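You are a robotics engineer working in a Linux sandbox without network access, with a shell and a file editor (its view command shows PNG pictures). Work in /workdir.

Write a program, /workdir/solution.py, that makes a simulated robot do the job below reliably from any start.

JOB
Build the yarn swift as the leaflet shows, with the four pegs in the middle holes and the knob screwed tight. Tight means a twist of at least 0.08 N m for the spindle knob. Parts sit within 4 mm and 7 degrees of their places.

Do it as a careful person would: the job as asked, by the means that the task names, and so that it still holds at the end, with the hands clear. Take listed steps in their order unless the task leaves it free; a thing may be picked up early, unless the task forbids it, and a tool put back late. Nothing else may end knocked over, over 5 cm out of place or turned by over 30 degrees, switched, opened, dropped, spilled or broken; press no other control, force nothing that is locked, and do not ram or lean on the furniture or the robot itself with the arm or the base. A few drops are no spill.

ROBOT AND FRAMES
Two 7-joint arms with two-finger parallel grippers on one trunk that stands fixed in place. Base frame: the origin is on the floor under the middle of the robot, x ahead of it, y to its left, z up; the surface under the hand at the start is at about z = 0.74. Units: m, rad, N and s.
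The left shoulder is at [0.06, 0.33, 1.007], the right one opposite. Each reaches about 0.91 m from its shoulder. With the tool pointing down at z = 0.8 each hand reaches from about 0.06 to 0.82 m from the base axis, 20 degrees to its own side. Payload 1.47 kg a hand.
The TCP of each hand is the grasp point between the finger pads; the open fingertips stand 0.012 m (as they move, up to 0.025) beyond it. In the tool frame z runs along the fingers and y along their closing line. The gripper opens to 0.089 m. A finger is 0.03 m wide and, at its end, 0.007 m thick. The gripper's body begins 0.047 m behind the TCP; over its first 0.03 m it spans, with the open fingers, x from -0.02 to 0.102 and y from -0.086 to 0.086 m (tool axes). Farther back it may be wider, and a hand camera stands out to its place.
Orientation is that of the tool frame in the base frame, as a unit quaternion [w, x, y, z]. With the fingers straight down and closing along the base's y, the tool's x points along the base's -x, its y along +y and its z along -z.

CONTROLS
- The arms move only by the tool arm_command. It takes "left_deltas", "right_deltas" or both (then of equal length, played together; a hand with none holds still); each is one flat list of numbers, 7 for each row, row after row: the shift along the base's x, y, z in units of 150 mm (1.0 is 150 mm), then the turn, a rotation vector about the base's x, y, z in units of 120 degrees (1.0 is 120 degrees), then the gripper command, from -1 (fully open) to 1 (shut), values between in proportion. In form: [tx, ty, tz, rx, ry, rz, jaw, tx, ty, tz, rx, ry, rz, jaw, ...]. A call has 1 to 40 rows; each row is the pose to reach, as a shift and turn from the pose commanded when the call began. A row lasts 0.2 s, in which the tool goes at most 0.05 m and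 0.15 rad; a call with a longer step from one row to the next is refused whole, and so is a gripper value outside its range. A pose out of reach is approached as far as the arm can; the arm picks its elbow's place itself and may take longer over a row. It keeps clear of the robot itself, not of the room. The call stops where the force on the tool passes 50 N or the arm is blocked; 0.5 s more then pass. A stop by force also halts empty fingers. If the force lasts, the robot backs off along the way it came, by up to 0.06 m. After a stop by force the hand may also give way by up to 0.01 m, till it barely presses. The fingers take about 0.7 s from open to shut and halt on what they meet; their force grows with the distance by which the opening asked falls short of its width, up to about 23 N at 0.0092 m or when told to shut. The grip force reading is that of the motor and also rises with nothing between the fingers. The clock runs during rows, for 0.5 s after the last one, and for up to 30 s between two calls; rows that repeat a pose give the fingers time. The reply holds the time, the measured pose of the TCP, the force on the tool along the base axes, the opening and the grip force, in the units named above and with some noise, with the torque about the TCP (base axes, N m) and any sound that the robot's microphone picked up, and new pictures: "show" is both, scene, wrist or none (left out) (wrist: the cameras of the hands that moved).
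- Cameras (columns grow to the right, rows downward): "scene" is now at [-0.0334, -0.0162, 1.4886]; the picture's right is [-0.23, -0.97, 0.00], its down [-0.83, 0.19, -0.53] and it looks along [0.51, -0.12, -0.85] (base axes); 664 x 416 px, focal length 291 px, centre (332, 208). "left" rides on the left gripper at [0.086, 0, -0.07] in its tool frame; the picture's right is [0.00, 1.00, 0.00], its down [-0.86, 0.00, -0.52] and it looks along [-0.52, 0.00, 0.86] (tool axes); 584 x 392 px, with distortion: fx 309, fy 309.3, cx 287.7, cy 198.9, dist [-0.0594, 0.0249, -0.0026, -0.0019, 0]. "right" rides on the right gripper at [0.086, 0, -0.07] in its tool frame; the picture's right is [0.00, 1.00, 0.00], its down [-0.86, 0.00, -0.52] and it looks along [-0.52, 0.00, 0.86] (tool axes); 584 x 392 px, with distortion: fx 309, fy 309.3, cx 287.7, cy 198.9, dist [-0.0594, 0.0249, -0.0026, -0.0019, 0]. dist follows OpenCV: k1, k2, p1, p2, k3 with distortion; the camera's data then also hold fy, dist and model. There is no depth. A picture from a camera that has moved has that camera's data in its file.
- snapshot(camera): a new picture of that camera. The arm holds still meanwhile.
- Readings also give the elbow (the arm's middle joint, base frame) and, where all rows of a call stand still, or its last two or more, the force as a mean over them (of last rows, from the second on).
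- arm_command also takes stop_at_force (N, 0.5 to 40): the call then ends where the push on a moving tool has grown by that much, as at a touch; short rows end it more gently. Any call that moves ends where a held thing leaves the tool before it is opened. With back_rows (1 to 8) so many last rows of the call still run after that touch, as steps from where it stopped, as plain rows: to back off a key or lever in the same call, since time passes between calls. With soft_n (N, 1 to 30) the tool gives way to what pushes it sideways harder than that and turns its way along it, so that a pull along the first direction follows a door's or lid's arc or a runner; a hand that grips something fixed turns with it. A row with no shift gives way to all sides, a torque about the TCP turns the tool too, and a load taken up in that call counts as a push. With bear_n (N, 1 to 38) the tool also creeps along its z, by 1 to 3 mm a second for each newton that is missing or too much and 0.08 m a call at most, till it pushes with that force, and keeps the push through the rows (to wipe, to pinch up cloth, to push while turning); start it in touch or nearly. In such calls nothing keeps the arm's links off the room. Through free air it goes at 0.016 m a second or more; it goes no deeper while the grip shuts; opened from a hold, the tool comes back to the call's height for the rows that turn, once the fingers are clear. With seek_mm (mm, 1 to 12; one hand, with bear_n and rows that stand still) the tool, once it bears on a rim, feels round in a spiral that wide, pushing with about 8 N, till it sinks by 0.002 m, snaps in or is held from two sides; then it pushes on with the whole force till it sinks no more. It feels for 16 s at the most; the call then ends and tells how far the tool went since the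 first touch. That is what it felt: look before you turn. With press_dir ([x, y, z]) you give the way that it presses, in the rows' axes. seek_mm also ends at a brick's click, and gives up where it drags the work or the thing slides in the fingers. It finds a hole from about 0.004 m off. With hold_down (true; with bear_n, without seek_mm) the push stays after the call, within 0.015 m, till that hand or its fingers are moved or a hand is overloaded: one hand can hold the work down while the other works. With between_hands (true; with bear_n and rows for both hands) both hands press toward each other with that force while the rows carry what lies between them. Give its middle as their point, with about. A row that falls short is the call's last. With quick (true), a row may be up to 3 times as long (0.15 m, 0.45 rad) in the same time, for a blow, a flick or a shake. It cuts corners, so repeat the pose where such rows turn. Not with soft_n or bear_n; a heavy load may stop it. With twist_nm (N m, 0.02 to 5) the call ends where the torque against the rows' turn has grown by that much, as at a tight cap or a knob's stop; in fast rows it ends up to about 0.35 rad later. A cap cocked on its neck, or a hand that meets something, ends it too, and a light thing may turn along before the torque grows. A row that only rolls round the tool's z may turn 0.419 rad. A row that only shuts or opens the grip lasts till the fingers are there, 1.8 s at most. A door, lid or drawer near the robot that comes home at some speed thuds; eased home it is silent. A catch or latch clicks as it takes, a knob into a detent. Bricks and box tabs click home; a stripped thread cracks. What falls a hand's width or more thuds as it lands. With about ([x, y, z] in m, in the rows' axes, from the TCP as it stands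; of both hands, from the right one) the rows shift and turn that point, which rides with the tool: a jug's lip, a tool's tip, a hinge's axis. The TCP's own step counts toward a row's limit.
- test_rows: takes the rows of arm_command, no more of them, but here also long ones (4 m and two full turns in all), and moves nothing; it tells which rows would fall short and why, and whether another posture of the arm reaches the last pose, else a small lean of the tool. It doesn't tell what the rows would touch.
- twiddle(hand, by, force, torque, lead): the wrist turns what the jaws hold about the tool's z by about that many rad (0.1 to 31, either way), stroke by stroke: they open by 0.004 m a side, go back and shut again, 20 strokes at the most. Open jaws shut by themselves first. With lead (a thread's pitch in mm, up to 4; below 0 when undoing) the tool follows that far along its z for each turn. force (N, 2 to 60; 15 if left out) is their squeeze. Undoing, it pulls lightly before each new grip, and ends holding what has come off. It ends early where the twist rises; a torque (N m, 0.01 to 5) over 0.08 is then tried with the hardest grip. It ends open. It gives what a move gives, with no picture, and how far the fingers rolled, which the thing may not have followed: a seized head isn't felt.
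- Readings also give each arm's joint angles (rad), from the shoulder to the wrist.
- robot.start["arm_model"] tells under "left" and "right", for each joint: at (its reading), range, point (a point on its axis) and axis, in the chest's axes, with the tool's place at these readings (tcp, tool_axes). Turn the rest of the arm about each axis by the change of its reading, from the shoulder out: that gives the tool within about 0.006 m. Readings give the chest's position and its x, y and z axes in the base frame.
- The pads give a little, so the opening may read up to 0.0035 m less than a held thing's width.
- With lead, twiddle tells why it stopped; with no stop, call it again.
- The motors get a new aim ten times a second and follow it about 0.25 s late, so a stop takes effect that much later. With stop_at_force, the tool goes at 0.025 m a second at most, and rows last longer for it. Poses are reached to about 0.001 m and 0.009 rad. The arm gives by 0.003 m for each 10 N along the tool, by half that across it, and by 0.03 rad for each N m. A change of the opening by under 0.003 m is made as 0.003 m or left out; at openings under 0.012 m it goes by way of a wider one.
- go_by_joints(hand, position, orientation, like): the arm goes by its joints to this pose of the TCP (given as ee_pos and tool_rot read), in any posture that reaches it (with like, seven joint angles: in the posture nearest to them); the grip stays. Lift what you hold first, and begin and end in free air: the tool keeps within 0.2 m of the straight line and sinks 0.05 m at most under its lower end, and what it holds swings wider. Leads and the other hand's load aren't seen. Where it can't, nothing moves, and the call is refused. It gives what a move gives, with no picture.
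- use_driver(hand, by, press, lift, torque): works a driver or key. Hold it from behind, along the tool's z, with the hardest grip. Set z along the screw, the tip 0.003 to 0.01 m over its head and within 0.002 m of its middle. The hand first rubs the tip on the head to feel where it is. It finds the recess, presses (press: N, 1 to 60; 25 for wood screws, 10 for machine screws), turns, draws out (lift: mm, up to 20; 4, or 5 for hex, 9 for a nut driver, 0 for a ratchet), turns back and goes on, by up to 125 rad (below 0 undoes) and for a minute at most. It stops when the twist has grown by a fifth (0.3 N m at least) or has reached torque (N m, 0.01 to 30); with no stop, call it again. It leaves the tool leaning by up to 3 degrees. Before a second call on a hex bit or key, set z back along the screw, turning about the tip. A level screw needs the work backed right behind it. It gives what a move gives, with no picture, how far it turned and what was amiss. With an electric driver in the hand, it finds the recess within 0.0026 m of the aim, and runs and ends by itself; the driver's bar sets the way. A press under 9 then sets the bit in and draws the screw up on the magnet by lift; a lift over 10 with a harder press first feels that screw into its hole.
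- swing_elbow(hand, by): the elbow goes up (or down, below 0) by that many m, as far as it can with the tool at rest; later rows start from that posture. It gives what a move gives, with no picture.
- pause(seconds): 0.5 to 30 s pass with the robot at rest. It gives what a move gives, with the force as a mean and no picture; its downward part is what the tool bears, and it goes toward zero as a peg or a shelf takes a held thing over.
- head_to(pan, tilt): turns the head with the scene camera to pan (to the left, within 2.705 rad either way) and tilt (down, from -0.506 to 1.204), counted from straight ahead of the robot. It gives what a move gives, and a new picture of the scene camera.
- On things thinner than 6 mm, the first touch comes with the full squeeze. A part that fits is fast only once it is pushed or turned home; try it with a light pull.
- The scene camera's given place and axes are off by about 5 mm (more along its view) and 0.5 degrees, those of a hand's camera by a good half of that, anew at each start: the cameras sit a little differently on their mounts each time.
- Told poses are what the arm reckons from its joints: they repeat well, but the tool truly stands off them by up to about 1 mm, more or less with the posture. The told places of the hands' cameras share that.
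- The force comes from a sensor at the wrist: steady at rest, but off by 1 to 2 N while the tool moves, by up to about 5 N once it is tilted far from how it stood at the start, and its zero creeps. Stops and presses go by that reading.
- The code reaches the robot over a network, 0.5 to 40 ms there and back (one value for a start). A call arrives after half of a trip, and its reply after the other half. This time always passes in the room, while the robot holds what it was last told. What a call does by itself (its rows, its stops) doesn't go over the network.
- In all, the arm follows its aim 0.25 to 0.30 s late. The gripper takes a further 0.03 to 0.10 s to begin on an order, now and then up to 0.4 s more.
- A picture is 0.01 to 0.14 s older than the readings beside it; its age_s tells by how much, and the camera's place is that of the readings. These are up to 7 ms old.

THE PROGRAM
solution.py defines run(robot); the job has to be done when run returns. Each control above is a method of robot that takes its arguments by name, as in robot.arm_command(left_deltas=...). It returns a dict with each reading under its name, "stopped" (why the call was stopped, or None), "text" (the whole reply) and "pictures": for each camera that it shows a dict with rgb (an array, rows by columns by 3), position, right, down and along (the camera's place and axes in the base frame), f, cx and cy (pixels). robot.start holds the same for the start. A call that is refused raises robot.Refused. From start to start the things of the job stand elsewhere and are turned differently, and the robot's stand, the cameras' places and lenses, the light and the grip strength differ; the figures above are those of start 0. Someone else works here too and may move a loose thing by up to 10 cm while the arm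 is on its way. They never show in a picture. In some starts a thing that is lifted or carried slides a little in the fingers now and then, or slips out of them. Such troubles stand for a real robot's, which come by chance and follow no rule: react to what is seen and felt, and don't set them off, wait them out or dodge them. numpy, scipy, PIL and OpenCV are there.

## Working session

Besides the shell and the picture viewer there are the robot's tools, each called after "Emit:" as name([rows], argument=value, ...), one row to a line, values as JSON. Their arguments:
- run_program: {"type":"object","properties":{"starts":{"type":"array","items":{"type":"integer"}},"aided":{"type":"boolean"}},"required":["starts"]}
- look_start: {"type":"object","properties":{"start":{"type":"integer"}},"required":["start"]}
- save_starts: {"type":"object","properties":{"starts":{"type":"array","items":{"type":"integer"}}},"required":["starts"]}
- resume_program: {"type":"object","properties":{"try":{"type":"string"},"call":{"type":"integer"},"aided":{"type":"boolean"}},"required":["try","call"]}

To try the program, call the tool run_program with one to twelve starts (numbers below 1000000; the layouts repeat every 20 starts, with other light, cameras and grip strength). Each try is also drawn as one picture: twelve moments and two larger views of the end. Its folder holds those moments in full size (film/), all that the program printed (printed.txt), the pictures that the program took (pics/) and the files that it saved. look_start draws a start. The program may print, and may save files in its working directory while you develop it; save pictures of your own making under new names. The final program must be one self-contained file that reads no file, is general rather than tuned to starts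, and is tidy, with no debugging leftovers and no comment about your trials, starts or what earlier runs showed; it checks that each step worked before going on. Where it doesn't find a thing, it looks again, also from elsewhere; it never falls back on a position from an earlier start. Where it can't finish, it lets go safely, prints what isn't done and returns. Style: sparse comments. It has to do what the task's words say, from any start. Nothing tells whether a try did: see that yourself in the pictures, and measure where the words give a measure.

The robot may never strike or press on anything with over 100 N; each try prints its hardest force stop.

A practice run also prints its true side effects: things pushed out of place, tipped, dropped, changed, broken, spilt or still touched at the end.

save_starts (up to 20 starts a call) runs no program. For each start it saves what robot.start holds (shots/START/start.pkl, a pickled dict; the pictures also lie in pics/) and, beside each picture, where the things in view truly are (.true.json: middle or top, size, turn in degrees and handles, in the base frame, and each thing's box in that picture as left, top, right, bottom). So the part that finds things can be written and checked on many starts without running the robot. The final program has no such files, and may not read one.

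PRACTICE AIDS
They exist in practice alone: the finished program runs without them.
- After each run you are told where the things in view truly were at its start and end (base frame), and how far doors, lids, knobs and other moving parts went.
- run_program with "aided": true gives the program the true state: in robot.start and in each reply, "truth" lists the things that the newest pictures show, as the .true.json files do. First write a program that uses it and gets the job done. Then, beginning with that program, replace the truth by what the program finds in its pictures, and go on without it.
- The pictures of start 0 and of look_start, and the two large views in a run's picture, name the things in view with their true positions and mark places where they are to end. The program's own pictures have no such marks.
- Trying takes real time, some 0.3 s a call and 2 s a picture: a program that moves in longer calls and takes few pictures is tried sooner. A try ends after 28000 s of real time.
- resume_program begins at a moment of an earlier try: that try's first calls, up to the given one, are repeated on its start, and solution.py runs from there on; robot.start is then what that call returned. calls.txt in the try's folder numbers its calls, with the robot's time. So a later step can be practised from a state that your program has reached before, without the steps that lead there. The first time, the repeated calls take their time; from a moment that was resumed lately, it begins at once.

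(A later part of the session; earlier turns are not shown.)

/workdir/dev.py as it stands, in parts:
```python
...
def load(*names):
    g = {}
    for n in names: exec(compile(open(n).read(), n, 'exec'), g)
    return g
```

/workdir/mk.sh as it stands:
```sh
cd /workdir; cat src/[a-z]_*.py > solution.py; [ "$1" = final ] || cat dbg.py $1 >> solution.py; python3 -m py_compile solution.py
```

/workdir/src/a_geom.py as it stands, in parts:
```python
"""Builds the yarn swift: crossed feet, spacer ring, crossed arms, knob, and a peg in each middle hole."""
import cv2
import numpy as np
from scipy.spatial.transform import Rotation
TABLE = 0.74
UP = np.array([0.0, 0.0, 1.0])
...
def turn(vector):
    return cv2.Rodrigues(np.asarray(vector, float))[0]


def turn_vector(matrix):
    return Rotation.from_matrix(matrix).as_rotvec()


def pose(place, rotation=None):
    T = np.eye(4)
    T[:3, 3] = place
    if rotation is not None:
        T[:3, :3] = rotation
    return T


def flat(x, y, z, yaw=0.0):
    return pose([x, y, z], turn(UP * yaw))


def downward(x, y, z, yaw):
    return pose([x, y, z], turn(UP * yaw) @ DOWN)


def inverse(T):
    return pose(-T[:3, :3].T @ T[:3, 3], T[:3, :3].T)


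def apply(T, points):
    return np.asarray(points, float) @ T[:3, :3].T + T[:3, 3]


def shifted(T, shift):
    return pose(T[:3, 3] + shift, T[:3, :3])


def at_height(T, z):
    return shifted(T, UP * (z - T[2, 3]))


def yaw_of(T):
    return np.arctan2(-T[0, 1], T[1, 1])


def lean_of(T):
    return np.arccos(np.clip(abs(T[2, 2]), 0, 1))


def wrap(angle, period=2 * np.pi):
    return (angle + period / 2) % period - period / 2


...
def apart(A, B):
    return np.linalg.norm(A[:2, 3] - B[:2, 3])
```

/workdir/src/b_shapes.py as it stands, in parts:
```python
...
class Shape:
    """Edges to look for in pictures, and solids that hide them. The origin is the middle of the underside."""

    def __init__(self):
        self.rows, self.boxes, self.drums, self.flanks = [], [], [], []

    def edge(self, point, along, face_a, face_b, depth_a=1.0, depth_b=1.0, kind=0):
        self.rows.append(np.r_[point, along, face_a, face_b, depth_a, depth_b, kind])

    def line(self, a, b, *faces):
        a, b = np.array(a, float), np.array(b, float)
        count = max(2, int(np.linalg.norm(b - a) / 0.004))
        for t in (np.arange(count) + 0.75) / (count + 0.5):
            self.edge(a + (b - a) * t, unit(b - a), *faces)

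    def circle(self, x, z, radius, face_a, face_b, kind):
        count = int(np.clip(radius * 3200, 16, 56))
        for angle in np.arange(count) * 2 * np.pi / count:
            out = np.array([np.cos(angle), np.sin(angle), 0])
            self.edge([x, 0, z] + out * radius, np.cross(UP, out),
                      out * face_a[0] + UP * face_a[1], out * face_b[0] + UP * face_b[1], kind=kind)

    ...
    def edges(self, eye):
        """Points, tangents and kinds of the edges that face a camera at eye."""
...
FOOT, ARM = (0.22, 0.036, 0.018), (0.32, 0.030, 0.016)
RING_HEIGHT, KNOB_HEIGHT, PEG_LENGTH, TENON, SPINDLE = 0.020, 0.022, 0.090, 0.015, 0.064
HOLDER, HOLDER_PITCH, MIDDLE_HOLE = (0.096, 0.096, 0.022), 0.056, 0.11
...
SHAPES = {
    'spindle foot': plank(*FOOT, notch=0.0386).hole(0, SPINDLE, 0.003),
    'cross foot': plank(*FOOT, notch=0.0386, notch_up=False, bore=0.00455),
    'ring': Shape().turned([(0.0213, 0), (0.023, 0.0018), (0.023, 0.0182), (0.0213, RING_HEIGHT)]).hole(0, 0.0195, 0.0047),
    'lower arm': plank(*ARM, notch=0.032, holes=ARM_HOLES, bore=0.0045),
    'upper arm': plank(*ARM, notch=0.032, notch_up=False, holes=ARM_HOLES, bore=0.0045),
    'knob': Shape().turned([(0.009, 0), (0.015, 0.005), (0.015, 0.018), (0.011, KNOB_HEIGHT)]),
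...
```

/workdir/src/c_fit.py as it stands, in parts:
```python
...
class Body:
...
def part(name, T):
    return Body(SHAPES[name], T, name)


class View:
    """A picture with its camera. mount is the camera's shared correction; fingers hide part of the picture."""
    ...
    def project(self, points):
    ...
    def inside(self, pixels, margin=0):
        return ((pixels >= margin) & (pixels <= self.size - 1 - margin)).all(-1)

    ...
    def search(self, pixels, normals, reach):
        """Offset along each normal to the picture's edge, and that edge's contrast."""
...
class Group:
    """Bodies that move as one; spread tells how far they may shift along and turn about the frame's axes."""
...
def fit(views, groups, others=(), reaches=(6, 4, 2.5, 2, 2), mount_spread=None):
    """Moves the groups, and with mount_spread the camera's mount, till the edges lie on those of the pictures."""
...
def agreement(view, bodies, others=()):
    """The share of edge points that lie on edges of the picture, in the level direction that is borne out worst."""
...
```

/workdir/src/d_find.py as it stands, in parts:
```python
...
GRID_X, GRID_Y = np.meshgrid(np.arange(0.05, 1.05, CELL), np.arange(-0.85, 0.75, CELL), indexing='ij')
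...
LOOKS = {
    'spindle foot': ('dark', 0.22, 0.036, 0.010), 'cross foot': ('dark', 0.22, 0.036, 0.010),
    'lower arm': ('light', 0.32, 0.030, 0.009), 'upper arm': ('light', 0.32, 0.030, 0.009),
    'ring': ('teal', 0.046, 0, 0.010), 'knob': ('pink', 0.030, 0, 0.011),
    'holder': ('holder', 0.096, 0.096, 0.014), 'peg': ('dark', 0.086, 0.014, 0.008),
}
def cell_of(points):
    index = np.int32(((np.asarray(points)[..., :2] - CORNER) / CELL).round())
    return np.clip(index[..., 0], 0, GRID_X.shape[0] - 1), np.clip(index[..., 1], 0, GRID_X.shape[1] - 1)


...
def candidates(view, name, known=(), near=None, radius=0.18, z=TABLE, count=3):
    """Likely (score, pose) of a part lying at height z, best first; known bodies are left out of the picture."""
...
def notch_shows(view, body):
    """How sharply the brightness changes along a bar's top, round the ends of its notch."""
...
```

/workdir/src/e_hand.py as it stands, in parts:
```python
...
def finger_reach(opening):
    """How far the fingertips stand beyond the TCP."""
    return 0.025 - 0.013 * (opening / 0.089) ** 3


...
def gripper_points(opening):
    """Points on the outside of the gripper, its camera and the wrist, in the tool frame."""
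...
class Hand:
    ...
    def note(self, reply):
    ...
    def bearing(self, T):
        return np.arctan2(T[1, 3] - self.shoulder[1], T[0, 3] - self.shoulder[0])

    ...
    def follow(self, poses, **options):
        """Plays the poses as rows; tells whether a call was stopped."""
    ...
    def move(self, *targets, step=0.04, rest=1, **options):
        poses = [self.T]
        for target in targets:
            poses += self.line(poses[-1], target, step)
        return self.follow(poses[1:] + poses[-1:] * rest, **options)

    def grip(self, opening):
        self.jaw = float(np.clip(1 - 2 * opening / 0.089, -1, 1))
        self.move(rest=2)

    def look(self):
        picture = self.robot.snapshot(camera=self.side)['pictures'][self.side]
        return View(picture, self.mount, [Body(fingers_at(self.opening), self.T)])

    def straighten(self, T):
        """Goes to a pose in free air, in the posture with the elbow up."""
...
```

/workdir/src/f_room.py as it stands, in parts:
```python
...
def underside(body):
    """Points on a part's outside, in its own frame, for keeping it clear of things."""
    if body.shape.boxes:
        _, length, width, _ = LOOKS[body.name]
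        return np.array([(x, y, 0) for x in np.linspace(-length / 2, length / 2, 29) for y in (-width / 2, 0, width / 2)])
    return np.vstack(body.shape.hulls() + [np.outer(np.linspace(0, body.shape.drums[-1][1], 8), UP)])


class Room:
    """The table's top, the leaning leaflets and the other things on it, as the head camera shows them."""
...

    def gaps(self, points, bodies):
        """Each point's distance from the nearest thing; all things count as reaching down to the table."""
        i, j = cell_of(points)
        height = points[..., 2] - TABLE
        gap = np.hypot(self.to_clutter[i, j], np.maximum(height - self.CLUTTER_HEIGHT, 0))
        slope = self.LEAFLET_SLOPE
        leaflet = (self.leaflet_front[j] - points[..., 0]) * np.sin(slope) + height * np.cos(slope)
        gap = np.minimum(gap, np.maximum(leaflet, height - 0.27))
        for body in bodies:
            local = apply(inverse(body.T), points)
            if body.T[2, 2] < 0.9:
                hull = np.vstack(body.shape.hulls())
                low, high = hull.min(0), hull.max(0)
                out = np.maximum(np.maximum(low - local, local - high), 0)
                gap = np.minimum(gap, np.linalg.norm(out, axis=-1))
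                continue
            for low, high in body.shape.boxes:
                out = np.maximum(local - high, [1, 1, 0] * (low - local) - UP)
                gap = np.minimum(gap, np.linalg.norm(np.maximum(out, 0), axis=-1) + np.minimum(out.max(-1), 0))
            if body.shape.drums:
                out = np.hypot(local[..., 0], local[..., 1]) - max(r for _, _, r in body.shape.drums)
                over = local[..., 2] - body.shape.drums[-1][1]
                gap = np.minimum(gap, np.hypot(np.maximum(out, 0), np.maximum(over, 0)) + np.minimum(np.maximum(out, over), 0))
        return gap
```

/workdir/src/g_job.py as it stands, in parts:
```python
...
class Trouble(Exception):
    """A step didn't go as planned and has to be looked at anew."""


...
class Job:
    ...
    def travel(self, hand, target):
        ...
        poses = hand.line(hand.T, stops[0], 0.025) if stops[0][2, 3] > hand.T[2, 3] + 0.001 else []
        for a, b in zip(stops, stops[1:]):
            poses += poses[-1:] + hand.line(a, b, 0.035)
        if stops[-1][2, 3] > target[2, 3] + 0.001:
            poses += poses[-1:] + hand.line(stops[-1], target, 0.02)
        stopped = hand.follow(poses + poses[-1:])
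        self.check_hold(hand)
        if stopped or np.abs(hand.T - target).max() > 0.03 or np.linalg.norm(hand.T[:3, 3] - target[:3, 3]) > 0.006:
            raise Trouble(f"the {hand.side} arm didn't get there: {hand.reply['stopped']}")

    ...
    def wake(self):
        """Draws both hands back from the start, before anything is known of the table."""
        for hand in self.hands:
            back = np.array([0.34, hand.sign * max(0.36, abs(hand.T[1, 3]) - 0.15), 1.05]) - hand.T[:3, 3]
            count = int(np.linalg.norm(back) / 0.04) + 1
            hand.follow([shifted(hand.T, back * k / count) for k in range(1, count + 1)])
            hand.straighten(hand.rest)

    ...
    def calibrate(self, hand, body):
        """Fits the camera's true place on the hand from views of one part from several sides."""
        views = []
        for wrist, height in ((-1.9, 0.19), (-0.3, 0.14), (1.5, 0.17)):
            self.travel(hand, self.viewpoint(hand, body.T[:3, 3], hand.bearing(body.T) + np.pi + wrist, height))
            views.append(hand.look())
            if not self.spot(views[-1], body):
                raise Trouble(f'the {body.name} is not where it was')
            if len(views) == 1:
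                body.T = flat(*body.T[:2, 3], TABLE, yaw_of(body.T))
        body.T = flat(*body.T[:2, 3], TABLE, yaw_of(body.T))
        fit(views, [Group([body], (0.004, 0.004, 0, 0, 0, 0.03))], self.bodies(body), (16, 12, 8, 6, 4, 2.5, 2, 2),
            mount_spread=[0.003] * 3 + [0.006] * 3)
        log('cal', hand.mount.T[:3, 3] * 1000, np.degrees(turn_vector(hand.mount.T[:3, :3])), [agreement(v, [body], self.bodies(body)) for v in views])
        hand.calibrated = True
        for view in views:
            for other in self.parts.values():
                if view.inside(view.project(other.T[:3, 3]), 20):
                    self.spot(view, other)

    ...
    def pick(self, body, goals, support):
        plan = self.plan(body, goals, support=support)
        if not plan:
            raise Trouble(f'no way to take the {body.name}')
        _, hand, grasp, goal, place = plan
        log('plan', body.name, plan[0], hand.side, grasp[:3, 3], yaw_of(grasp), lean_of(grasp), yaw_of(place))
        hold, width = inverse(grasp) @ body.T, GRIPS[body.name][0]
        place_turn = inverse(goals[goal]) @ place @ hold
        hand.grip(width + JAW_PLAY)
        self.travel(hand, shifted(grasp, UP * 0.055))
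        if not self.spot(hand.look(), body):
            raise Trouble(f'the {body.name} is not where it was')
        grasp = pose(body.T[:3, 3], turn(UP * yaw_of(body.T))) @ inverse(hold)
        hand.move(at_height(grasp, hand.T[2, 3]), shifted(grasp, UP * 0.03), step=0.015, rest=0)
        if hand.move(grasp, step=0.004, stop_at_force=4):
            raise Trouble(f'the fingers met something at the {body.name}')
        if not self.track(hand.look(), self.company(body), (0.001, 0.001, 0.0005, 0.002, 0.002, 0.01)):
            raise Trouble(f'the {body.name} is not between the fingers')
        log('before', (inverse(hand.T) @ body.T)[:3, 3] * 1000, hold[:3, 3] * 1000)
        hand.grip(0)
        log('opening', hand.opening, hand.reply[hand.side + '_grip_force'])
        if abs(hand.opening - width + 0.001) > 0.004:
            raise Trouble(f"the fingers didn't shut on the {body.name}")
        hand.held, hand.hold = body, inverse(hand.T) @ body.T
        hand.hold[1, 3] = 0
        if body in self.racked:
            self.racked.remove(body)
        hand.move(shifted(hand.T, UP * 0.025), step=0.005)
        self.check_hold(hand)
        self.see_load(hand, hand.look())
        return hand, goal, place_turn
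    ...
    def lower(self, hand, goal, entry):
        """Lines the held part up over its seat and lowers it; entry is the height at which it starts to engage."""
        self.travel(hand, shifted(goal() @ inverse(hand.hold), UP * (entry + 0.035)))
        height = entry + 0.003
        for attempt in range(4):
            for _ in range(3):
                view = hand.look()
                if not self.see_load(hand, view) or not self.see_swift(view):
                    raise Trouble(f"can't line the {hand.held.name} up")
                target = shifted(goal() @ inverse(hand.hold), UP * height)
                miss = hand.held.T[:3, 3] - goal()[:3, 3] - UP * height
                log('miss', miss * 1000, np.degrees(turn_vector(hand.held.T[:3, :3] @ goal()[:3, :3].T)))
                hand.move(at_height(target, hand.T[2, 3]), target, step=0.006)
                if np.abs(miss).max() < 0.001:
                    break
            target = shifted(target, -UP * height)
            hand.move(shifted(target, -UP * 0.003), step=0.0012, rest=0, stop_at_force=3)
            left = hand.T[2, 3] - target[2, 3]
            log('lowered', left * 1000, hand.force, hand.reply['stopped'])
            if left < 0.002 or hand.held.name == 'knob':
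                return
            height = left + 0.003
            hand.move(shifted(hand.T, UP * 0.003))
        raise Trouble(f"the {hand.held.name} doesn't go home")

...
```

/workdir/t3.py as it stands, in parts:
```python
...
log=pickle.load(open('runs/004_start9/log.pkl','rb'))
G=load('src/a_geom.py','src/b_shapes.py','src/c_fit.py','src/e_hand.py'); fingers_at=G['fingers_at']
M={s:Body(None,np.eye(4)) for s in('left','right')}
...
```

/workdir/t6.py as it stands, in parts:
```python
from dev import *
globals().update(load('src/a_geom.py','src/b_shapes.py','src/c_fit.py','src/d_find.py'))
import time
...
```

View /workdir/v/a.png

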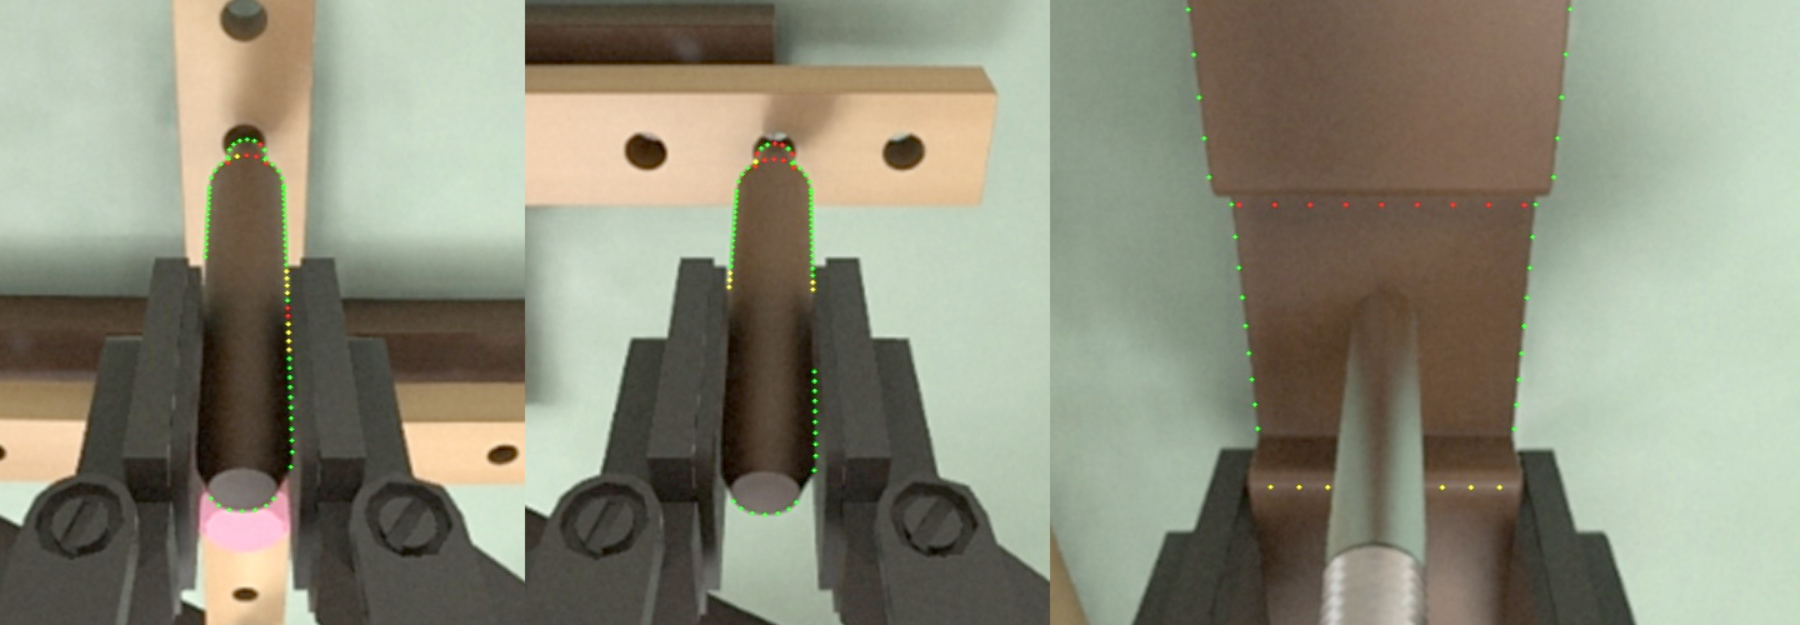

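```bash
cd /workdir && sed -i 's/notch=0.0386/notch=0.0392/g; s/notch=0.032/notch=0.0326/g' src/b_shapes.py && rm src/g_job.py && cat > src/g_scene.py <<'EOF'

# ---------------------------------------------------------------- what is where

# height of the underside above the table, and turn from the spindle foot
SEATS = {'spindle foot': (0.0, 0.0), 'cross foot': (0.0, np.pi / 2), 'ring': (0.018, 0.0),
         'lower arm': (0.038, 0.0), 'upper arm': (0.038, np.pi / 2), 'knob': (0.055, 0.0)}
FEET, ARMS = ('spindle foot', 'cross foot'), ('lower arm', 'upper arm')
BARS = FEET + ARMS
LYING = (0.004, 0.004, 0.001, 0.003, 0.003, 0.03)
FINE, WIDE = (9, 6, 4, 2.5, 2, 2), (14, 9, 6, 4, 2.5, 2, 2)


def log(*words):
    pass


def seat_on(foot, name):
    height, turned = SEATS[name]
    return foot @ flat(0, 0, height, turned)


def peg_seats(lower, upper):
    return [arm @ pose([s * MIDDLE_HOLE, 0, ARM[2] - TENON]) for arm in (lower, upper) for s in (-1, 1)]


def rack_seats(holder):
    return [holder @ pose([x * HOLDER_PITCH, y * HOLDER_PITCH, HOLDER[2] - TENON]) for x in (-0.5, 0.5) for y in (-0.5, 0.5)]


def nearest_turn(T, like, period):
    """T, turned about its own z by whole periods to come nearest to another pose."""
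    miss = yaw_of(like) - yaw_of(T)
    return T @ flat(0, 0, 0, miss - wrap(miss, period))


class Scene:
    """The parts and their poses, kept up to date from pictures."""

    def __init__(self):
        self.parts = {name: part(name, flat(0.45, 0, TABLE)) for name in (*SEATS, 'holder')}
        self.pegs = [part('peg', T) for T in rack_seats(self.parts['holder'].T)]
        self.racked, self.built = list(self.pegs), []
        self.lost = [*self.parts.values(), *self.pegs]
        self.room = None

    def bodies(self, *without):
        return [body for body in [*self.parts.values(), *self.pegs] if body not in without and body not in self.lost]

    def company(self, body):
        """The bodies that go where this one goes."""
        if body in self.built:
            return list(self.built)
        if body in self.racked or body.name == 'holder':
            return [self.parts['holder'], *self.racked]
        return [body]

    def lose(self, body):
        self.lost += [other for other in self.company(body) if other not in self.lost]

    def put(self, body, T):
        bodies = self.company(body)
        Group(bodies, LYING).move(T @ inverse(body.T))
        self.lost = [other for other in self.lost if other not in bodies]

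    def seat(self, name):
        T = seat_on(self.parts['spindle foot'].T, name)
        if name == 'upper arm':
            T = flat(*T[:3, 3], yaw_of(self.parts['lower arm'].T) + np.pi / 2)
        return T

    def holes(self):
        return peg_seats(*(self.parts[name].T for name in ARMS))

    def vacant(self, seats):
        return [k for k, T in enumerate(seats) if all(apart(T, peg.T) > 0.01 for peg in self.pegs if peg in self.built + self.racked)]

    def survey(self, view):
        """First guesses for all parts from a picture of the head camera."""
        for notched, plain in (FEET, ARMS):
            pair = [part(plain, T) for score, T in candidates(view, plain, count=2) if score > 0.7]
            for body in pair:
                fit([view], [Group([body], LYING)], reaches=(3, 2, 2))
            pair.sort(key=lambda body: -notch_shows(view, body))
            names = (plain,) if len(pair) == 1 and notch_shows(view, pair[0]) < 0.02 else (notched, plain)
            for name, body in zip(names, pair):
                self.put(self.parts[name], flat(*body.T[:2, 3], TABLE, yaw_of(body.T)))
        for name, least in (('holder', 0.5), ('ring', 0.6), ('knob', 0.6)):
            for score, T in candidates(view, name, self.bodies(), count=1):
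                if score > least:
                    self.put(self.parts[name], T)

    def track(self, view, bodies, spread=LYING, starts=None, reaches=FINE, least=0.65, frame=None):
        """Fits bodies that move as one, from each start; they keep their poses unless the picture bears a fit out."""
        before = [body.T for body in bodies]
        others, best = self.bodies(*bodies), (-1.0, before)
        for start in [before[0]] if starts is None else starts:
            for body, T in zip(bodies, before):
                body.T = start @ inverse(before[0]) @ T
            fit([view], [Group(bodies, spread, frame)], others, reaches)
            best = max(best, (agreement(view, bodies, others), [body.T for body in bodies]), key=lambda pair: pair[0])
            if best[0] > 0.92:
                break
        log('track', view, bodies, others, best)
        for body, T in zip(bodies, best[1] if best[0] >= least else before):
            body.T = T
        return best[0] if best[0] >= least else 0.0

    def guesses(self, view, body, near, period, z=TABLE):
        """Poses by colour and outline that no other known part explains."""
        others = self.bodies(*self.company(body))
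        return [nearest_turn(T, body.T, period) for _, T in candidates(view, body.name, near=near, radius=0.2, z=z)
                if not any(np.linalg.norm(T[:3, 3] - other.T[:3, 3]) < 0.015 for other in others)]

    def spot(self, view, body, near=None):
        """Finds a part in a picture: where it was, else by its colour and outline nearby."""
        if body in self.built:
            return self.spot_swift(view, near)
        bodies = self.company(body)
        lead = bodies[0]
        if not self.track(view, bodies, least=0.75):
            starts = self.guesses(view, lead, lead.T[:3, 3] if near is None else near, np.pi / 2 if lead.name == 'holder' else np.pi)
            if not self.track(view, bodies, starts=[lead.T] + starts, reaches=WIDE):
                return False
        self.put(lead, lead.T)
        return True

    def spot_swift(self, view, near=None):
        """Finds what is built; its arms may have turned on the feet."""
        top = [body for body in self.built if body.name in (*ARMS, 'peg')]
        base = [body for body in self.built if body not in top]
        if not self.track(view, self.built, least=0.8):
            seen, hidden = (top, base) if top else (base, [])
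            lead, before = seen[0], seen[0].T
            starts = [before @ flat(0, 0, 0, a) for a in (0, -0.08, 0.08, -0.16, 0.16, -0.27, -0.4, -0.55, 0.3, 0.5)]
            self.lost += [body for body in hidden if body not in self.lost]
            found = self.track(view, seen, starts=starts, reaches=WIDE, least=0.7)
            if not found:
                period = np.pi / sum(body.name in BARS for body in seen)
                starts = self.guesses(view, lead, before[:3, 3] if near is None else near, period, before[2, 3])
                found = self.track(view, seen, starts=[before] + starts, reaches=WIDE, least=0.6)
            self.lost = [body for body in self.lost if body not in hidden or lead in self.lost]
            if not found:
                return False
            if hidden:
                Group(hidden, LYING).move(pose(lead.T[:3, 3] - before[:3, 3]))
                turned = yaw_of(lead.T) - yaw_of(before)
                starts = [hidden[0].T @ flat(0, 0, 0, a) for a in (turned, 0, turned / 2, turned - 0.12, turned + 0.12)]
                Group(hidden, LYING).move(starts[0] @ inverse(hidden[0].T))
                self.track(view, hidden, (0.0005, 0.0005, 0.0002, 0.001, 0.001, 0.05), starts, least=0.55)
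        self.put(self.built[0], self.built[0].T)
        if top:
            self.track(view, top, (0.0004, 0.0004, 0.0002, 0.001, 0.001, 0.05))
        for body in self.built:
            if body.name in BARS:
                self.track(view, [body], (0.0003, 0.0003, 0.0001, 0.001, 0.001, 0.015), reaches=(3, 2, 2))
        return True

    def glance(self, view, *without):
        """Brings the loose parts that a picture shows up to date."""
        for body in self.parts.values():
            if body not in [*self.built, *self.lost, *without] and view.inside(view.project(body.T[:3, 3]), 30):
                self.spot(view, body)

    def spot_load(self, view, hand):
        """Fits the held part, which may have slid or swung between the pads."""
        body = hand.held
        pads = hand.T @ pose([0, 0, finger_reach(hand.opening) - 0.008])
        before = body.T
        score = self.track(view, [body], (0.001, 0.001, 0.0004, 0.012, 0.01, 0.008), least=0.45, frame=pads)
        if score < 0.72:
            starts = [pads @ pose([x, 0, z], turn([0, swing, 0])) @ inverse(pads) @ before
                      for swing in (0, 0.1, -0.1, 0.22, -0.22) for z in (0, 0.004, 0.009) for x in (0, 0.006, -0.006)]
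            score = self.track(view, [body], (0.003, 0.001, 0.003, 0.012, 0.06, 0.008), starts, WIDE, max(score + 0.1, 0.6), pads) or score
        hand.hold = inverse(hand.T) @ body.T
        log('hold', body.name, score, hand.hold[:3, 3] * 1000, np.degrees(turn_vector((inverse(before) @ body.T)[:3, :3])))
        return score

    def seated(self, view, body, seat, slack=0.0):
        """Whether the picture shows the part at its seat, or up to slack above it."""
        if not self.track(view, [body], (0.002, 0.002, 0.003, 0.02, 0.02, 0.03), least=0.55):
            return False
        miss = inverse(seat) @ body.T
        log('seated', body.name, miss[:3, 3] * 1000, np.degrees(lean_of(miss)), np.degrees(wrap(yaw_of(miss), np.pi)))
        askew = body.name in BARS and abs(wrap(yaw_of(miss), np.pi)) > 0.09
        return np.hypot(*miss[:2, 3]) < 0.003 and -0.004 < miss[2, 3] < 0.003 + slack and lean_of(miss) < 0.09 and not askew
EOF
cat > src/h_plan.py <<'EOF'

# ---------------------------------------------------------------- planning

# width between the fingers, and how high on the part the fingertips are set
GRIPS = {'spindle foot': (0.036, 0.003), 'cross foot': (0.036, 0.003), 'lower arm': (0.030, 0.003),
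         'upper arm': (0.030, 0.003), 'ring': (0.046, 0.004), 'knob': (0.030, 0.005), 'peg': (0.015, 0.058)}
OFF_CENTRE, JAW_PLAY = 0.039, 0.014
Plan = namedtuple('Plan', 'cost hand hold grasp goal place')


def holds(name):
    """Ways to hold an upright part: (cost, the part's pose in the tool frame)."""
    width, height = GRIPS[name]
    tips = pose([0, 0, -finger_reach(width)])
    if name in BARS:
        return [(cost, inverse(downward(x * np.cos(yaw), 0, height, yaw) @ tips))
                for x, cost in ((OFF_CENTRE, 0.0), (-OFF_CENTRE, 0.5)) for yaw in (0, np.pi)]
    return [(lean * 2, inverse(downward(0, 0, height, 0) @ pose([0, 0, 0], turn([0, -lean, 0])) @ tips))
            for lean in ((0.0, 0.25, 0.5) if name == 'peg' else (0.0,))]


def spins(T, name):
    """The poses that are the same as T for this part."""
    count = 2 if name in BARS else 24
    return [T @ flat(0, 0, 0, 2 * np.pi * k / count) for k in range(count)]


class Planner:
    def __init__(self, scene, hands):
        self.scene, self.hands = scene, hands

    def gap(self, hand, poses, opening):
        """The least distance of the gripper and its load from everything, over these poses."""
        points = gripper_points(opening)
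        if hand.held:
            points = np.vstack([points, apply(hand.hold, underside(hand.held))])
        points = np.vstack([apply(T, points) for T in poses])
        return min(self.scene.room.gaps(points, self.scene.bodies(hand.held)).min(), points[:, 2].min() - TABLE)

    def route(self, hand, target):
        """The corners of a level way that clears everything; loads are carried low, empty hands go high."""
        lowest = max(hand.T[2, 3], target[2, 3])
        if not hand.held and apart(hand.T, target) > 0.03:
            lowest = max(lowest, TABLE + 0.17)
        routes = []
        for back in (0.0, 0.1, 0.2):
            for z in np.arange(lowest, max(1.1, lowest + 0.01), 0.015):
                stops = [at_height(hand.T, z), at_height(target, z)]
                if back:
                    stops[1:1] = [shifted(T, [max(min(0.3 - T[0, 3], 0), -back), 0, 0]) for T in stops]
                poses = stops[:1] + [T for a, b in zip(stops, stops[1:]) for T in hand.line(a, b, 0.012)]
                slack = min(hand.slack(T) for T in poses) - min(0, hand.slack(hand.T), hand.slack(target))
                routes.append((min(self.gap(hand, poses, hand.opening), 0.025 + 3 * slack), stops))
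                if routes[-1][0] >= 0.02:
                    return stops
        gap, stops = max(routes, key=lambda route: route[0])
        return stops if gap > 0.003 else None

    def viewpoint(self, hands, place, yaw=None, height=0.19):
        """A hand, and a pose from which its camera sees a place well."""
        options = []
        for hand in hands:
            for turned in np.arange(0, 2 * np.pi, np.pi / 8) + (yaw or 0):
                for lean in (0.0, 0.3):
                    for ahead in (0.0, 0.04, -0.04, -0.1):
                        T = downward(*place[:2], TABLE + height, turned) @ pose([0, 0, 0], turn([0, -lean, 0])) @ pose([ahead, 0, 0])
                        wish = abs(hand.wrist(T)) * 0.02 if yaw is None else abs(wrap(turned - yaw)) * 0.2
                        cost = wish + lean + abs(ahead) - 10 * min(hand.slack(T), 0.02) + 0.1 * apart(T, hand.T)
                        options.append((cost, hand, T))
        for _, hand, T in sorted(options, key=lambda option: option[0]):
            if hand.slack(T) > 0 and self.gap(hand, [T], 0.089) > 0.025:
                return hand, T
        return None

    def rate(self, hand, poses, body):
        """The cost of each tool pose for holding a part."""
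        points = gripper_points(GRIPS[body.name][0] + JAW_PLAY)
        gaps = self.scene.room.gaps(np.array([apply(T, points) for T in poses]), self.scene.bodies(body)).min(1)
        slack = np.array([min(hand.slack(T), hand.slack(shifted(T, UP * 0.09))) for T in poses])
        cost = 30 * np.maximum(0.02 - gaps, 0) + 12 * np.maximum(0.05 - slack, 0) + 0.03 * np.abs([hand.wrist(T) for T in poses])
        return np.where((gaps > 0.002) & (slack > 0), cost, np.inf)

    def is_free(self, body, goal, support):
        return self.scene.room.gaps(apply(goal, underside(body)), self.scene.bodies(body, *support)).min() > 0.004

    def transfer(self, body, goals, support=()):
        """The best plan for taking a part to one of the goals, or None."""
        free = [(k, T) for k, goal in enumerate(goals) if self.is_free(body, goal, support) for T in spins(goal, body.name)]
        starts = [body.T] if body.name in BARS else spins(body.T, body.name)
        best = None
        for hand in self.hands if free else ():
            for cost, hold in holds(body.name):
                if best and cost >= best.cost:
                    continue
                a = self.rate(hand, [T @ inverse(hold) for T in starts], body)
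                b = self.rate(hand, [T @ inverse(hold) for _, T in free], body)
                total = cost + a.min() + b.min()
                if total < (best.cost if best else np.inf):
                    k, place = free[b.argmin()]
                    grasp = starts[a.argmin()] @ inverse(hold)
                    best = Plan(total, hand, inverse(grasp) @ body.T, grasp, k, place @ inverse(starts[a.argmin()]) @ body.T)
        return best

    def rehearse(self, site, move_foot):
        """The cost of building the whole swift at a site, going through the steps in thought."""
        scene = self.scene
        before = [(body, body.T) for body in scene.bodies()]
        total, placed = 0.0, []
        steps = [(scene.parts[name], seat_on(site, name)) for name in SEATS]
        steps += zip(scene.pegs, peg_seats(*(seat_on(site, name) for name in ARMS)))
        for body, goal in steps:
            if move_foot or body.name != 'spindle foot':
                plan = self.transfer(body, [goal], placed)
                total += plan.cost if plan else 20
            body.T = goal
            placed.append(body)
        for body, T in before:
            body.T = T
        return total

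    def site(self):
        """A better place for the spindle foot, or None if it lies well."""
        scene, room = self.scene, self.scene.room
        foot, cross, holder = (scene.parts[name] for name in (*FEET, 'holder'))
        x, y, yaw = (a.ravel() for a in np.meshgrid(np.arange(0.25, 0.68, 0.01), np.arange(-0.3, 0.35, 0.01), np.arange(0, np.pi, np.pi / 18)))
        x, y, yaw = np.r_[foot.T[0, 3], x], np.r_[foot.T[1, 3], y], np.r_[yaw_of(foot.T), yaw]

        def along(field, half, *turns):
            t = np.linspace(-half, half, 15)[:, None]
            return np.min([field[cell_of(np.dstack([x + t * np.cos(yaw + a), y + t * np.sin(yaw + a)]))].min(0) for a in turns], 0)

        def field(height, bodies):
            return room.gaps(np.dstack([GRID_X, GRID_Y, np.full(GRID_X.shape, TABLE + height)]), bodies)

        low = np.minimum(field(0, scene.bodies(foot, cross)), room.to_edge)
        tall = field(0.038, [holder, *scene.pegs])
        feet = np.minimum(along(np.minimum(low, field(0, [cross])), 0.1, 0), along(low, 0.1, np.pi / 2)) - 0.021
        arms = np.minimum(along(np.minimum(tall, field(0, [scene.parts['knob']])), 0.15, 0, np.pi / 2),
                          along(field(0, [scene.parts['upper arm']]), 0.15, 0)) - 0.018
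        creep = along(tall, 0.15, -0.2, -0.4, np.pi / 2 - 0.2, np.pi / 2 - 0.4) - 0.018
        sweep = tall[cell_of(np.stack([x, y], 1))] - 0.16
        reach = [np.hypot(x - hand.shoulder[0], y - hand.shoulder[1]) for hand in self.hands]
        cost = (40 * np.maximum(0.035 - feet, 0) + 25 * np.maximum(0.04 - arms, 0) + 25 * np.maximum(0.025 - creep, 0)
                + 5 * np.maximum(0.02 - sweep, 0) + 10 * np.maximum(reach[0] - 0.58, 0) + 10 * np.maximum(reach[1] - 0.52, 0)
                + 0.3 * np.hypot(x - x[0], y - y[0]) + 0.7)
        cost[0] -= 0.7
        cost[(feet < 0.008) | (arms < 0.008)] = np.inf
        options = [(np.inf, None)]
        for _ in range(12):
            k = cost.argmin()
            if np.isinf(cost[k]) or len(options) > 4 and min(total for total, _ in options) < 20:
                break
            site = flat(x[k], y[k], TABLE, yaw[k]) if k else foot.T
            options.append((cost[k] + self.rehearse(site, k > 0), site if k else None))
            log('site', k, x[k], y[k], np.degrees(yaw[k]), feet[k], arms[k], sweep[k], cost[k], options[-1][0])
            cost[(np.hypot(x - x[k], y - y[k]) < 0.025) & (np.abs(wrap(yaw - yaw[k], np.pi)) < 0.2)] = np.inf
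        return min(options, key=lambda option: option[0])[1]

    def clearings(self, body, near, count=12):
        """Poses on the open table for a part, away from the swift and nearest first."""
        scene = self.scene
        x, y, yaw = (a.ravel() for a in np.meshgrid(np.arange(0.2, 0.7, 0.02), np.arange(-0.4, 0.45, 0.02), np.arange(0, np.pi, np.pi / 8)))
        field = np.minimum(scene.room.gaps(np.dstack([GRID_X, GRID_Y, np.full(GRID_X.shape, TABLE)]), scene.bodies(body)), scene.room.to_edge)
        if scene.built and body not in scene.built:
            field = np.minimum(field, np.hypot(GRID_X - scene.built[0].T[0, 3], GRID_Y - scene.built[0].T[1, 3]) - 0.14)
        t = np.linspace(-0.5, 0.5, 15)[:, None] * LOOKS[body.name][1] * (LOOKS[body.name][2] > 0)
        gap = field[cell_of(np.dstack([x + t * np.cos(yaw), y + t * np.sin(yaw)]))].min(0) - GRIPS[body.name][0] / 2
        cost = 30 * np.maximum(0.045 - gap, 0) + np.hypot(x - near[0], y - near[1])
        poses = []
        while len(poses) < count:
            k = cost.argmin()
            poses.append(flat(x[k], y[k], TABLE, yaw[k]))
            cost[np.hypot(x - x[k], y - y[k]) < 0.03] = np.inf
        return poses
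EOF
cat > src/i_job.py <<'EOF'

# ---------------------------------------------------------------- the job

PITCH, PRESS, TIGHT, STROKE = 0.00125, 9.0, 0.08, 1.9


class Trouble(Exception):
    """A step didn't go as planned and has to be looked at anew."""


class Job:
    def __init__(self, robot):
        self.robot = robot
        self.hands = [Hand(robot, side) for side in ('left', 'right')]
        self.scene = Scene()
        self.planner = Planner(self.scene, self.hands)
        self.tight = self.checked = False

    # ------------------------------------------------------------ moving about

    def wake(self):
        """Draws both hands back from the start, before anything is known of the table."""
        for hand in self.hands:
            back = np.array([0.34, hand.sign * max(0.36, abs(hand.T[1, 3]) - 0.15), 1.05]) - hand.T[:3, 3]
            count = int(np.linalg.norm(back) / 0.04) + 1
            hand.follow([shifted(hand.T, back * k / count) for k in range(1, count + 1)])
            hand.straighten(hand.rest)

    def travel(self, hand, target):
        """Up, across and down to the target, with the other hand out of the way."""
        if target is not hand.rest:
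            self.park(self.hands[hand is self.hands[0]])
        stops = self.planner.route(hand, target)
        if stops is None:
            raise Trouble(f'no free way for the {hand.side} arm')
        poses = hand.line(hand.T, stops[0], 0.025) if stops[0][2, 3] > hand.T[2, 3] + 0.001 else []
        for a, b in zip(stops, stops[1:]):
            poses += poses[-1:] + hand.line(a, b, 0.035)
        if stops[-1][2, 3] > target[2, 3] + 0.001:
            poses += poses[-1:] + hand.line(stops[-1], target, 0.02)
        stopped = hand.follow(poses + poses[-1:])
        self.check_hold(hand)
        if stopped or np.abs(hand.T - target).max() > 0.04 or np.linalg.norm(hand.T[:3, 3] - target[:3, 3]) > 0.008:
            raise Trouble(f"the {hand.side} arm didn't get there")

    def park(self, hand):
        if apart(hand.T, hand.rest) > 0.02:
            self.travel(hand, hand.rest)
        if not hand.held and hand.twisted():
            hand.straighten(hand.rest)

    # ------------------------------------------------------------ looking

    def overview(self):
        for hand in self.hands if self.scene.room else ():
            self.park(hand)
        return View(self.robot.head_to(pan=0.0, tilt=1.0)['pictures']['scene'], Body(None, np.eye(4)))

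    def look_at(self, place, hands=None, yaw=None, height=0.19):
        found = self.planner.viewpoint(hands or self.hands, place, yaw, height)
        if not found:
            raise Trouble('no hand can look there')
        self.travel(*found)
        return found[0].look()

    def survey(self):
        view = self.overview()
        self.scene.survey(view)
        self.scene.room = Room(view, self.scene.bodies())

    def calibrate(self, hand):
        """Fits the camera's true place on the hand from views of one bar from several sides."""
        scene = self.scene
        bars = [scene.parts[name] for name in BARS[1:] if scene.parts[name] not in scene.lost]
        if not bars:
            return self.find(scene.parts['cross foot'])
        body = min(bars, key=lambda bar: abs(np.hypot(*(bar.T[:2, 3] - hand.shoulder[:2])) - 0.4) + 0.1 * (bar.name in FEET))
        views = []
        for wrist, height in ((-1.9, 0.19), (-0.3, 0.15), (1.5, 0.17)):
            before = body.T
            views.append(self.look_at(body.T[:3, 3], [hand], hand.bearing(body.T) + np.pi + wrist, height))
            if not scene.spot(views[-1], body):
                scene.lose(body)
                raise Trouble(f'the {body.name} is not where it was')
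            if len(views) > 1 and apart(before, body.T) > 0.012:
                raise Trouble(f'the {body.name} was moved')
            body.T = flat(*body.T[:2, 3], TABLE, yaw_of(body.T))
        fit(views, [Group([body], (0.004, 0.004, 0, 0, 0, 0.03))], scene.bodies(body), (16, 12, 8, 6, 4, 2.5, 2, 2),
            mount_spread=[0.003] * 3 + [0.006] * 3)
        scores = [agreement(view, [body], scene.bodies(body)) for view in views]
        log('cal', hand.mount.T[:3, 3] * 1000, np.degrees(turn_vector(hand.mount.T[:3, :3])), np.array(scores))
        if min(scores) < 0.65:
            hand.mount.T = np.eye(4)
            raise Trouble(f"the {hand.side} camera's views don't agree")
        hand.calibrated = True
        for view in views:
            scene.glance(view, body)

    def find(self, body):
        """Looks for a part: where it was last, where the head camera suspects it, then all over the table."""
        scene = self.scene
        lead = scene.company(body)[0]

        def places():
            yield lead.T[:3, 3]
            for _, T in candidates(self.overview(), lead.name, scene.bodies()):
                yield T[:3, 3]
            yield from scene.room.tour()

        for place in places():
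            if self.planner.viewpoint(self.hands, place, height=0.24):
                if scene.spot(self.look_at(place, height=0.24), lead, place):
                    scene.room = Room(self.overview(), scene.bodies())
                    return
        raise Trouble(f"the {lead.name} can't be found")

    # ------------------------------------------------------------ handling

    def check_hold(self, hand):
        body = hand.held
        if body and hand.opening < GRIPS[body.name][0] - 0.006:
            hand.held = None
            body.T = flat(*body.T[:2, 3], TABLE, yaw_of(body.T))
            self.scene.lose(body)
            raise Trouble(f'the {body.name} slipped out of the fingers')

    def reach_for(self, hand, body, hold):
        """Sets the open fingers round a part, looking on the way; False if it has to be planned anew."""
        scene = self.scene
        hand.grip(GRIPS[body.name][0] + JAW_PLAY)
        grasp = body.T @ inverse(hold)
        heights = [z for z in (0.16, 0.12, 0.09) if hand.slack(shifted(grasp, UP * z)) > 0.005]
        for height in heights[:1] + [0.05]:
            planned = body.T
            self.travel(hand, shifted(grasp, UP * height))
            view = hand.look()
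            if not scene.spot(view, body):
                if height < 0.1 and heights:
                    return False
                scene.lose(body)
                raise Trouble(f'the {body.name} is not where it was')
            if height > 0.1:
                scene.glance(view, *scene.company(body))
            if apart(planned, body.T) > 0.006 or np.abs(planned - body.T).max() > 0.08:
                return False
            grasp = body.T @ inverse(hold)
        if self.planner.rate(hand, [grasp], body)[0] == np.inf:
            return False
        hand.move(at_height(grasp, hand.T[2, 3]), shifted(grasp, UP * 0.035), step=0.015, rest=0)
        if hand.move(grasp, step=0.004, stop_at_force=4):
            raise Trouble(f'the fingers met something at the {body.name}')
        return bool(scene.track(hand.look(), scene.company(body), (0.001, 0.001, 0.0005, 0.002, 0.002, 0.01), least=0.5))

    def pick(self, body, goals):
        """Takes a part up so that it can be put at one of the goals."""
        scene = self.scene
        for _ in range(5):
            plan = self.planner.transfer(body, goals, scene.built)
            if not plan:
                raise Trouble(f'no way to take the {body.name}')
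            hand = plan.hand
            log('plan', body.name, plan.cost, hand.side, plan.grasp[:3, 3], yaw_of(plan.grasp), lean_of(plan.grasp))
            if hand.twisted():
                self.park(hand)
            if self.reach_for(hand, body, plan.hold):
                break
        else:
            scene.lose(body)
            raise Trouble(f"can't get at the {body.name}")
        hand.grip(0)
        if abs(hand.opening - GRIPS[body.name][0] + 0.001) > 0.004:
            scene.lose(body)
            raise Trouble(f"the fingers didn't shut on the {body.name}")
        hand.held, hand.hold = body, inverse(hand.T) @ body.T
        hand.hold[1, 3] = plan.hold[1, 3]
        if body in scene.racked:
            scene.racked.remove(body)
        hand.move(shifted(hand.T, UP * 0.025), step=0.005)
        self.check_hold(hand)
        scene.spot_load(hand.look(), hand)
        return plan

    def release(self, hand):
        """Opens the fingers a little and draws them up."""
        body, hand.held = hand.held, None
        if hand.jaw == 1:
            hand.grip((GRIPS[body.name][0] if body else hand.opening) + JAW_PLAY)
        hand.move(shifted(hand.T, UP * 0.035), step=0.007, rest=0)

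    def set_down(self, hand, goal):
        """Puts the held part on the table."""
        self.travel(hand, shifted(goal @ inverse(hand.hold), UP * 0.03))
        self.scene.spot_load(hand.look(), hand)
        target = goal @ inverse(hand.hold)
        hand.move(at_height(target, hand.T[2, 3]), shifted(target, UP * 0.02), step=0.006, rest=0)
        hand.move(shifted(target, -UP * 0.005), step=0.002, rest=0, stop_at_force=3)
        self.check_hold(hand)
        self.release(hand)

    def line_up(self, hand, goal, support, height):
        """Brings the held part to a height over its seat, seeing both in one picture; gives the tool's pose at the seat."""
        scene = self.scene
        for _ in range(5):
            view = hand.look()
            self.check_hold(hand)
            if not scene.spot_load(view, hand):
                raise Trouble(f"the {hand.held.name} can't be made out between the fingers")
            if not scene.spot(view, support):
                self.travel(hand, at_height(hand.T, max(hand.T[2, 3], TABLE + 0.2)))
                if not scene.spot(hand.look(), support):
                    scene.lose(support)
                    raise Trouble(f'the {support.name} is not where it was')
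            target = goal() @ inverse(hand.hold)
            miss = hand.held.T[:3, 3] - goal()[:3, 3] - UP * height
            log('miss', miss * 1000, np.degrees(turn_vector(hand.held.T[:3, :3] @ goal()[:3, :3].T)))
            if np.hypot(*miss[:2]) > 0.008:
                if not self.planner.is_free(hand.held, goal(), scene.company(support)):
                    raise Trouble(f'there is no room for the {hand.held.name}')
                self.travel(hand, shifted(target, UP * (height + 0.03)))
                continue
            hand.move(at_height(target, hand.T[2, 3]), shifted(target, UP * height), step=0.006)
            if np.abs(miss).max() < 0.0015 and np.abs(hand.held.T - shifted(goal(), UP * height)).max() < 0.02:
                break
        return target

    def lower(self, hand, goal, support, height, short=0.0):
        """Lowers the held part from a height onto its seat, or till it rests at most short above it."""
        self.travel(hand, shifted(goal() @ inverse(hand.hold), UP * (height + 0.025)))
        for _ in range(4):
            target = self.line_up(hand, goal, support, height)
            beyond = 0.001 if hand.held.name == 'peg' else 0.003
            hand.move(at_height(target, hand.T[2, 3]), shifted(target, -UP * beyond), step=0.0015, rest=0, stop_at_force=3)
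            self.check_hold(hand)
            left = hand.T[2, 3] - target[2, 3]
            log('lowered', left * 1000, hand.force, bool(hand.reply['stopped']))
            if left < 0.002 + short:
                return
            height = height if hand.held.name == 'peg' else left + 0.004
            hand.move(shifted(hand.T, UP * (height - left)), step=0.003)
        raise Trouble(f"the {hand.held.name} doesn't go home")

    def confirm(self, hand, body, goal, slack=0.0):
        """Looks whether a part that was let go sits where it belongs, and counts it as built."""
        scene = self.scene
        for turned in (0.0, 1.2):
            view = self.look_at(body.T[:3, 3], [hand], yaw_of(hand.T) + turned, 0.21 if body.name == 'peg' else 0.18)
            before = goal()
            if scene.spot_swift(view):
                body.T = goal() @ inverse(before) @ body.T
                if scene.seated(view, body, goal(), slack):
                    body.T = at_height(goal(), body.T[2, 3]) if slack else body.T if body.name in BARS else goal()
                    scene.built.append(body)
                    scene.glance(view)
                    return
        scene.lose(body)
        raise Trouble(f"the {body.name} doesn't sit right")

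    # ------------------------------------------------------------ the steps

    def lay_foot(self):
        scene, foot = self.scene, self.scene.parts['spindle foot']
        site = self.planner.site()
        if site is not None:
            plan = self.pick(foot, [site])
            self.set_down(plan.hand, plan.place)
        before = foot.T
        view = self.look_at(foot.T[:3, 3])
        if not scene.spot(view, foot):
            scene.lose(foot)
            raise Trouble('the spindle foot is not where it was')
        scene.glance(view, foot)
        if apart(before, foot.T) < 0.012:
            scene.built.append(foot)

    def mount(self, name):
        """Threads a part onto the spindle."""
        scene, body = self.scene, self.scene.parts[name]
        plan = self.pick(body, [scene.seat(name)])
        hand, spin = plan.hand, inverse(scene.seat(name)) @ plan.place
        height = SPINDLE + 0.004 - SEATS[name][0] - {'cross foot': FOOT[2] / 2, 'upper arm': ARM[2] / 2}.get(name, 0)
        slack = 0.009 if name == 'knob' else 0.0
        self.lower(hand, lambda: scene.seat(name) @ spin, scene.built[0], height, slack)
        if name == 'knob':
            self.stroke(hand)
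        self.release(hand)
        self.confirm(hand, body, lambda: scene.seat(name) @ spin, slack)

    def stroke(self, hand):
        """Turns the knob as far as the wrist goes; the push keeps the feet from turning along. Tells whether it got stiff."""
        angle = max(hand.wrist(hand.T) + STROKE, 0.3)
        count = int(angle / 0.3) + 1
        return hand.follow([pose(hand.T[:3, 3], turn(-UP * angle * k / count) @ hand.T[:3, :3]) for k in range(1, count + 1)],
                           bear_n=PRESS, twist_nm=0.07)

    def tighten(self, hand, zero):
        """Turns on in small steps and gives the highest twist that the knob bore."""
        best = 0.0
        for k in range(10):
            hand.follow([pose(hand.T[:3, 3], turn(-UP * 0.025 * i) @ hand.T[:3, :3]) for i in (1, 2)],
                        bear_n=PRESS + 3 * (k > 5), hold_down=True)
            best = max(best, hand.twist() - zero)
            log('twist', best, hand.force, hand.T[:3, 3] * 1000)
            if best > 1.55 * TIGHT or k > 2 and best < 0.5 * TIGHT:
                break
        return best

    def screw(self):
        scene, knob = self.scene, self.scene.parts['knob']
        hold = holds('knob')[0][1]

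        def grasp(hand, wrist):
            place = at_height(scene.seat('knob'), knob.T[2, 3])
            return flat(*place[:3, 3], hand.bearing(place) + np.pi + wrist) @ inverse(hold)

        hand = min(self.hands, key=lambda hand: self.planner.rate(hand, [grasp(hand, w) for w in np.linspace(-STROKE, STROKE, 9)], knob).max()
                   + apart(hand.T, knob.T))
        hand.grip(GRIPS['knob'][0] + JAW_PLAY)
        self.travel(hand, shifted(grasp(hand, STROKE), UP * 0.04))
        for _ in range(22):
            view = hand.look()
            if not scene.spot_swift(view):
                scene.lose(knob)
                raise Trouble('the swift is not where it was')
            if not scene.track(view, [knob], (0.0004, 0.0004, 0.001, 0.001, 0.001, 0), least=0.5):
                scene.built.remove(knob)
                scene.lose(knob)
                raise Trouble('the knob is not on the spindle')
            target = grasp(hand, STROKE)
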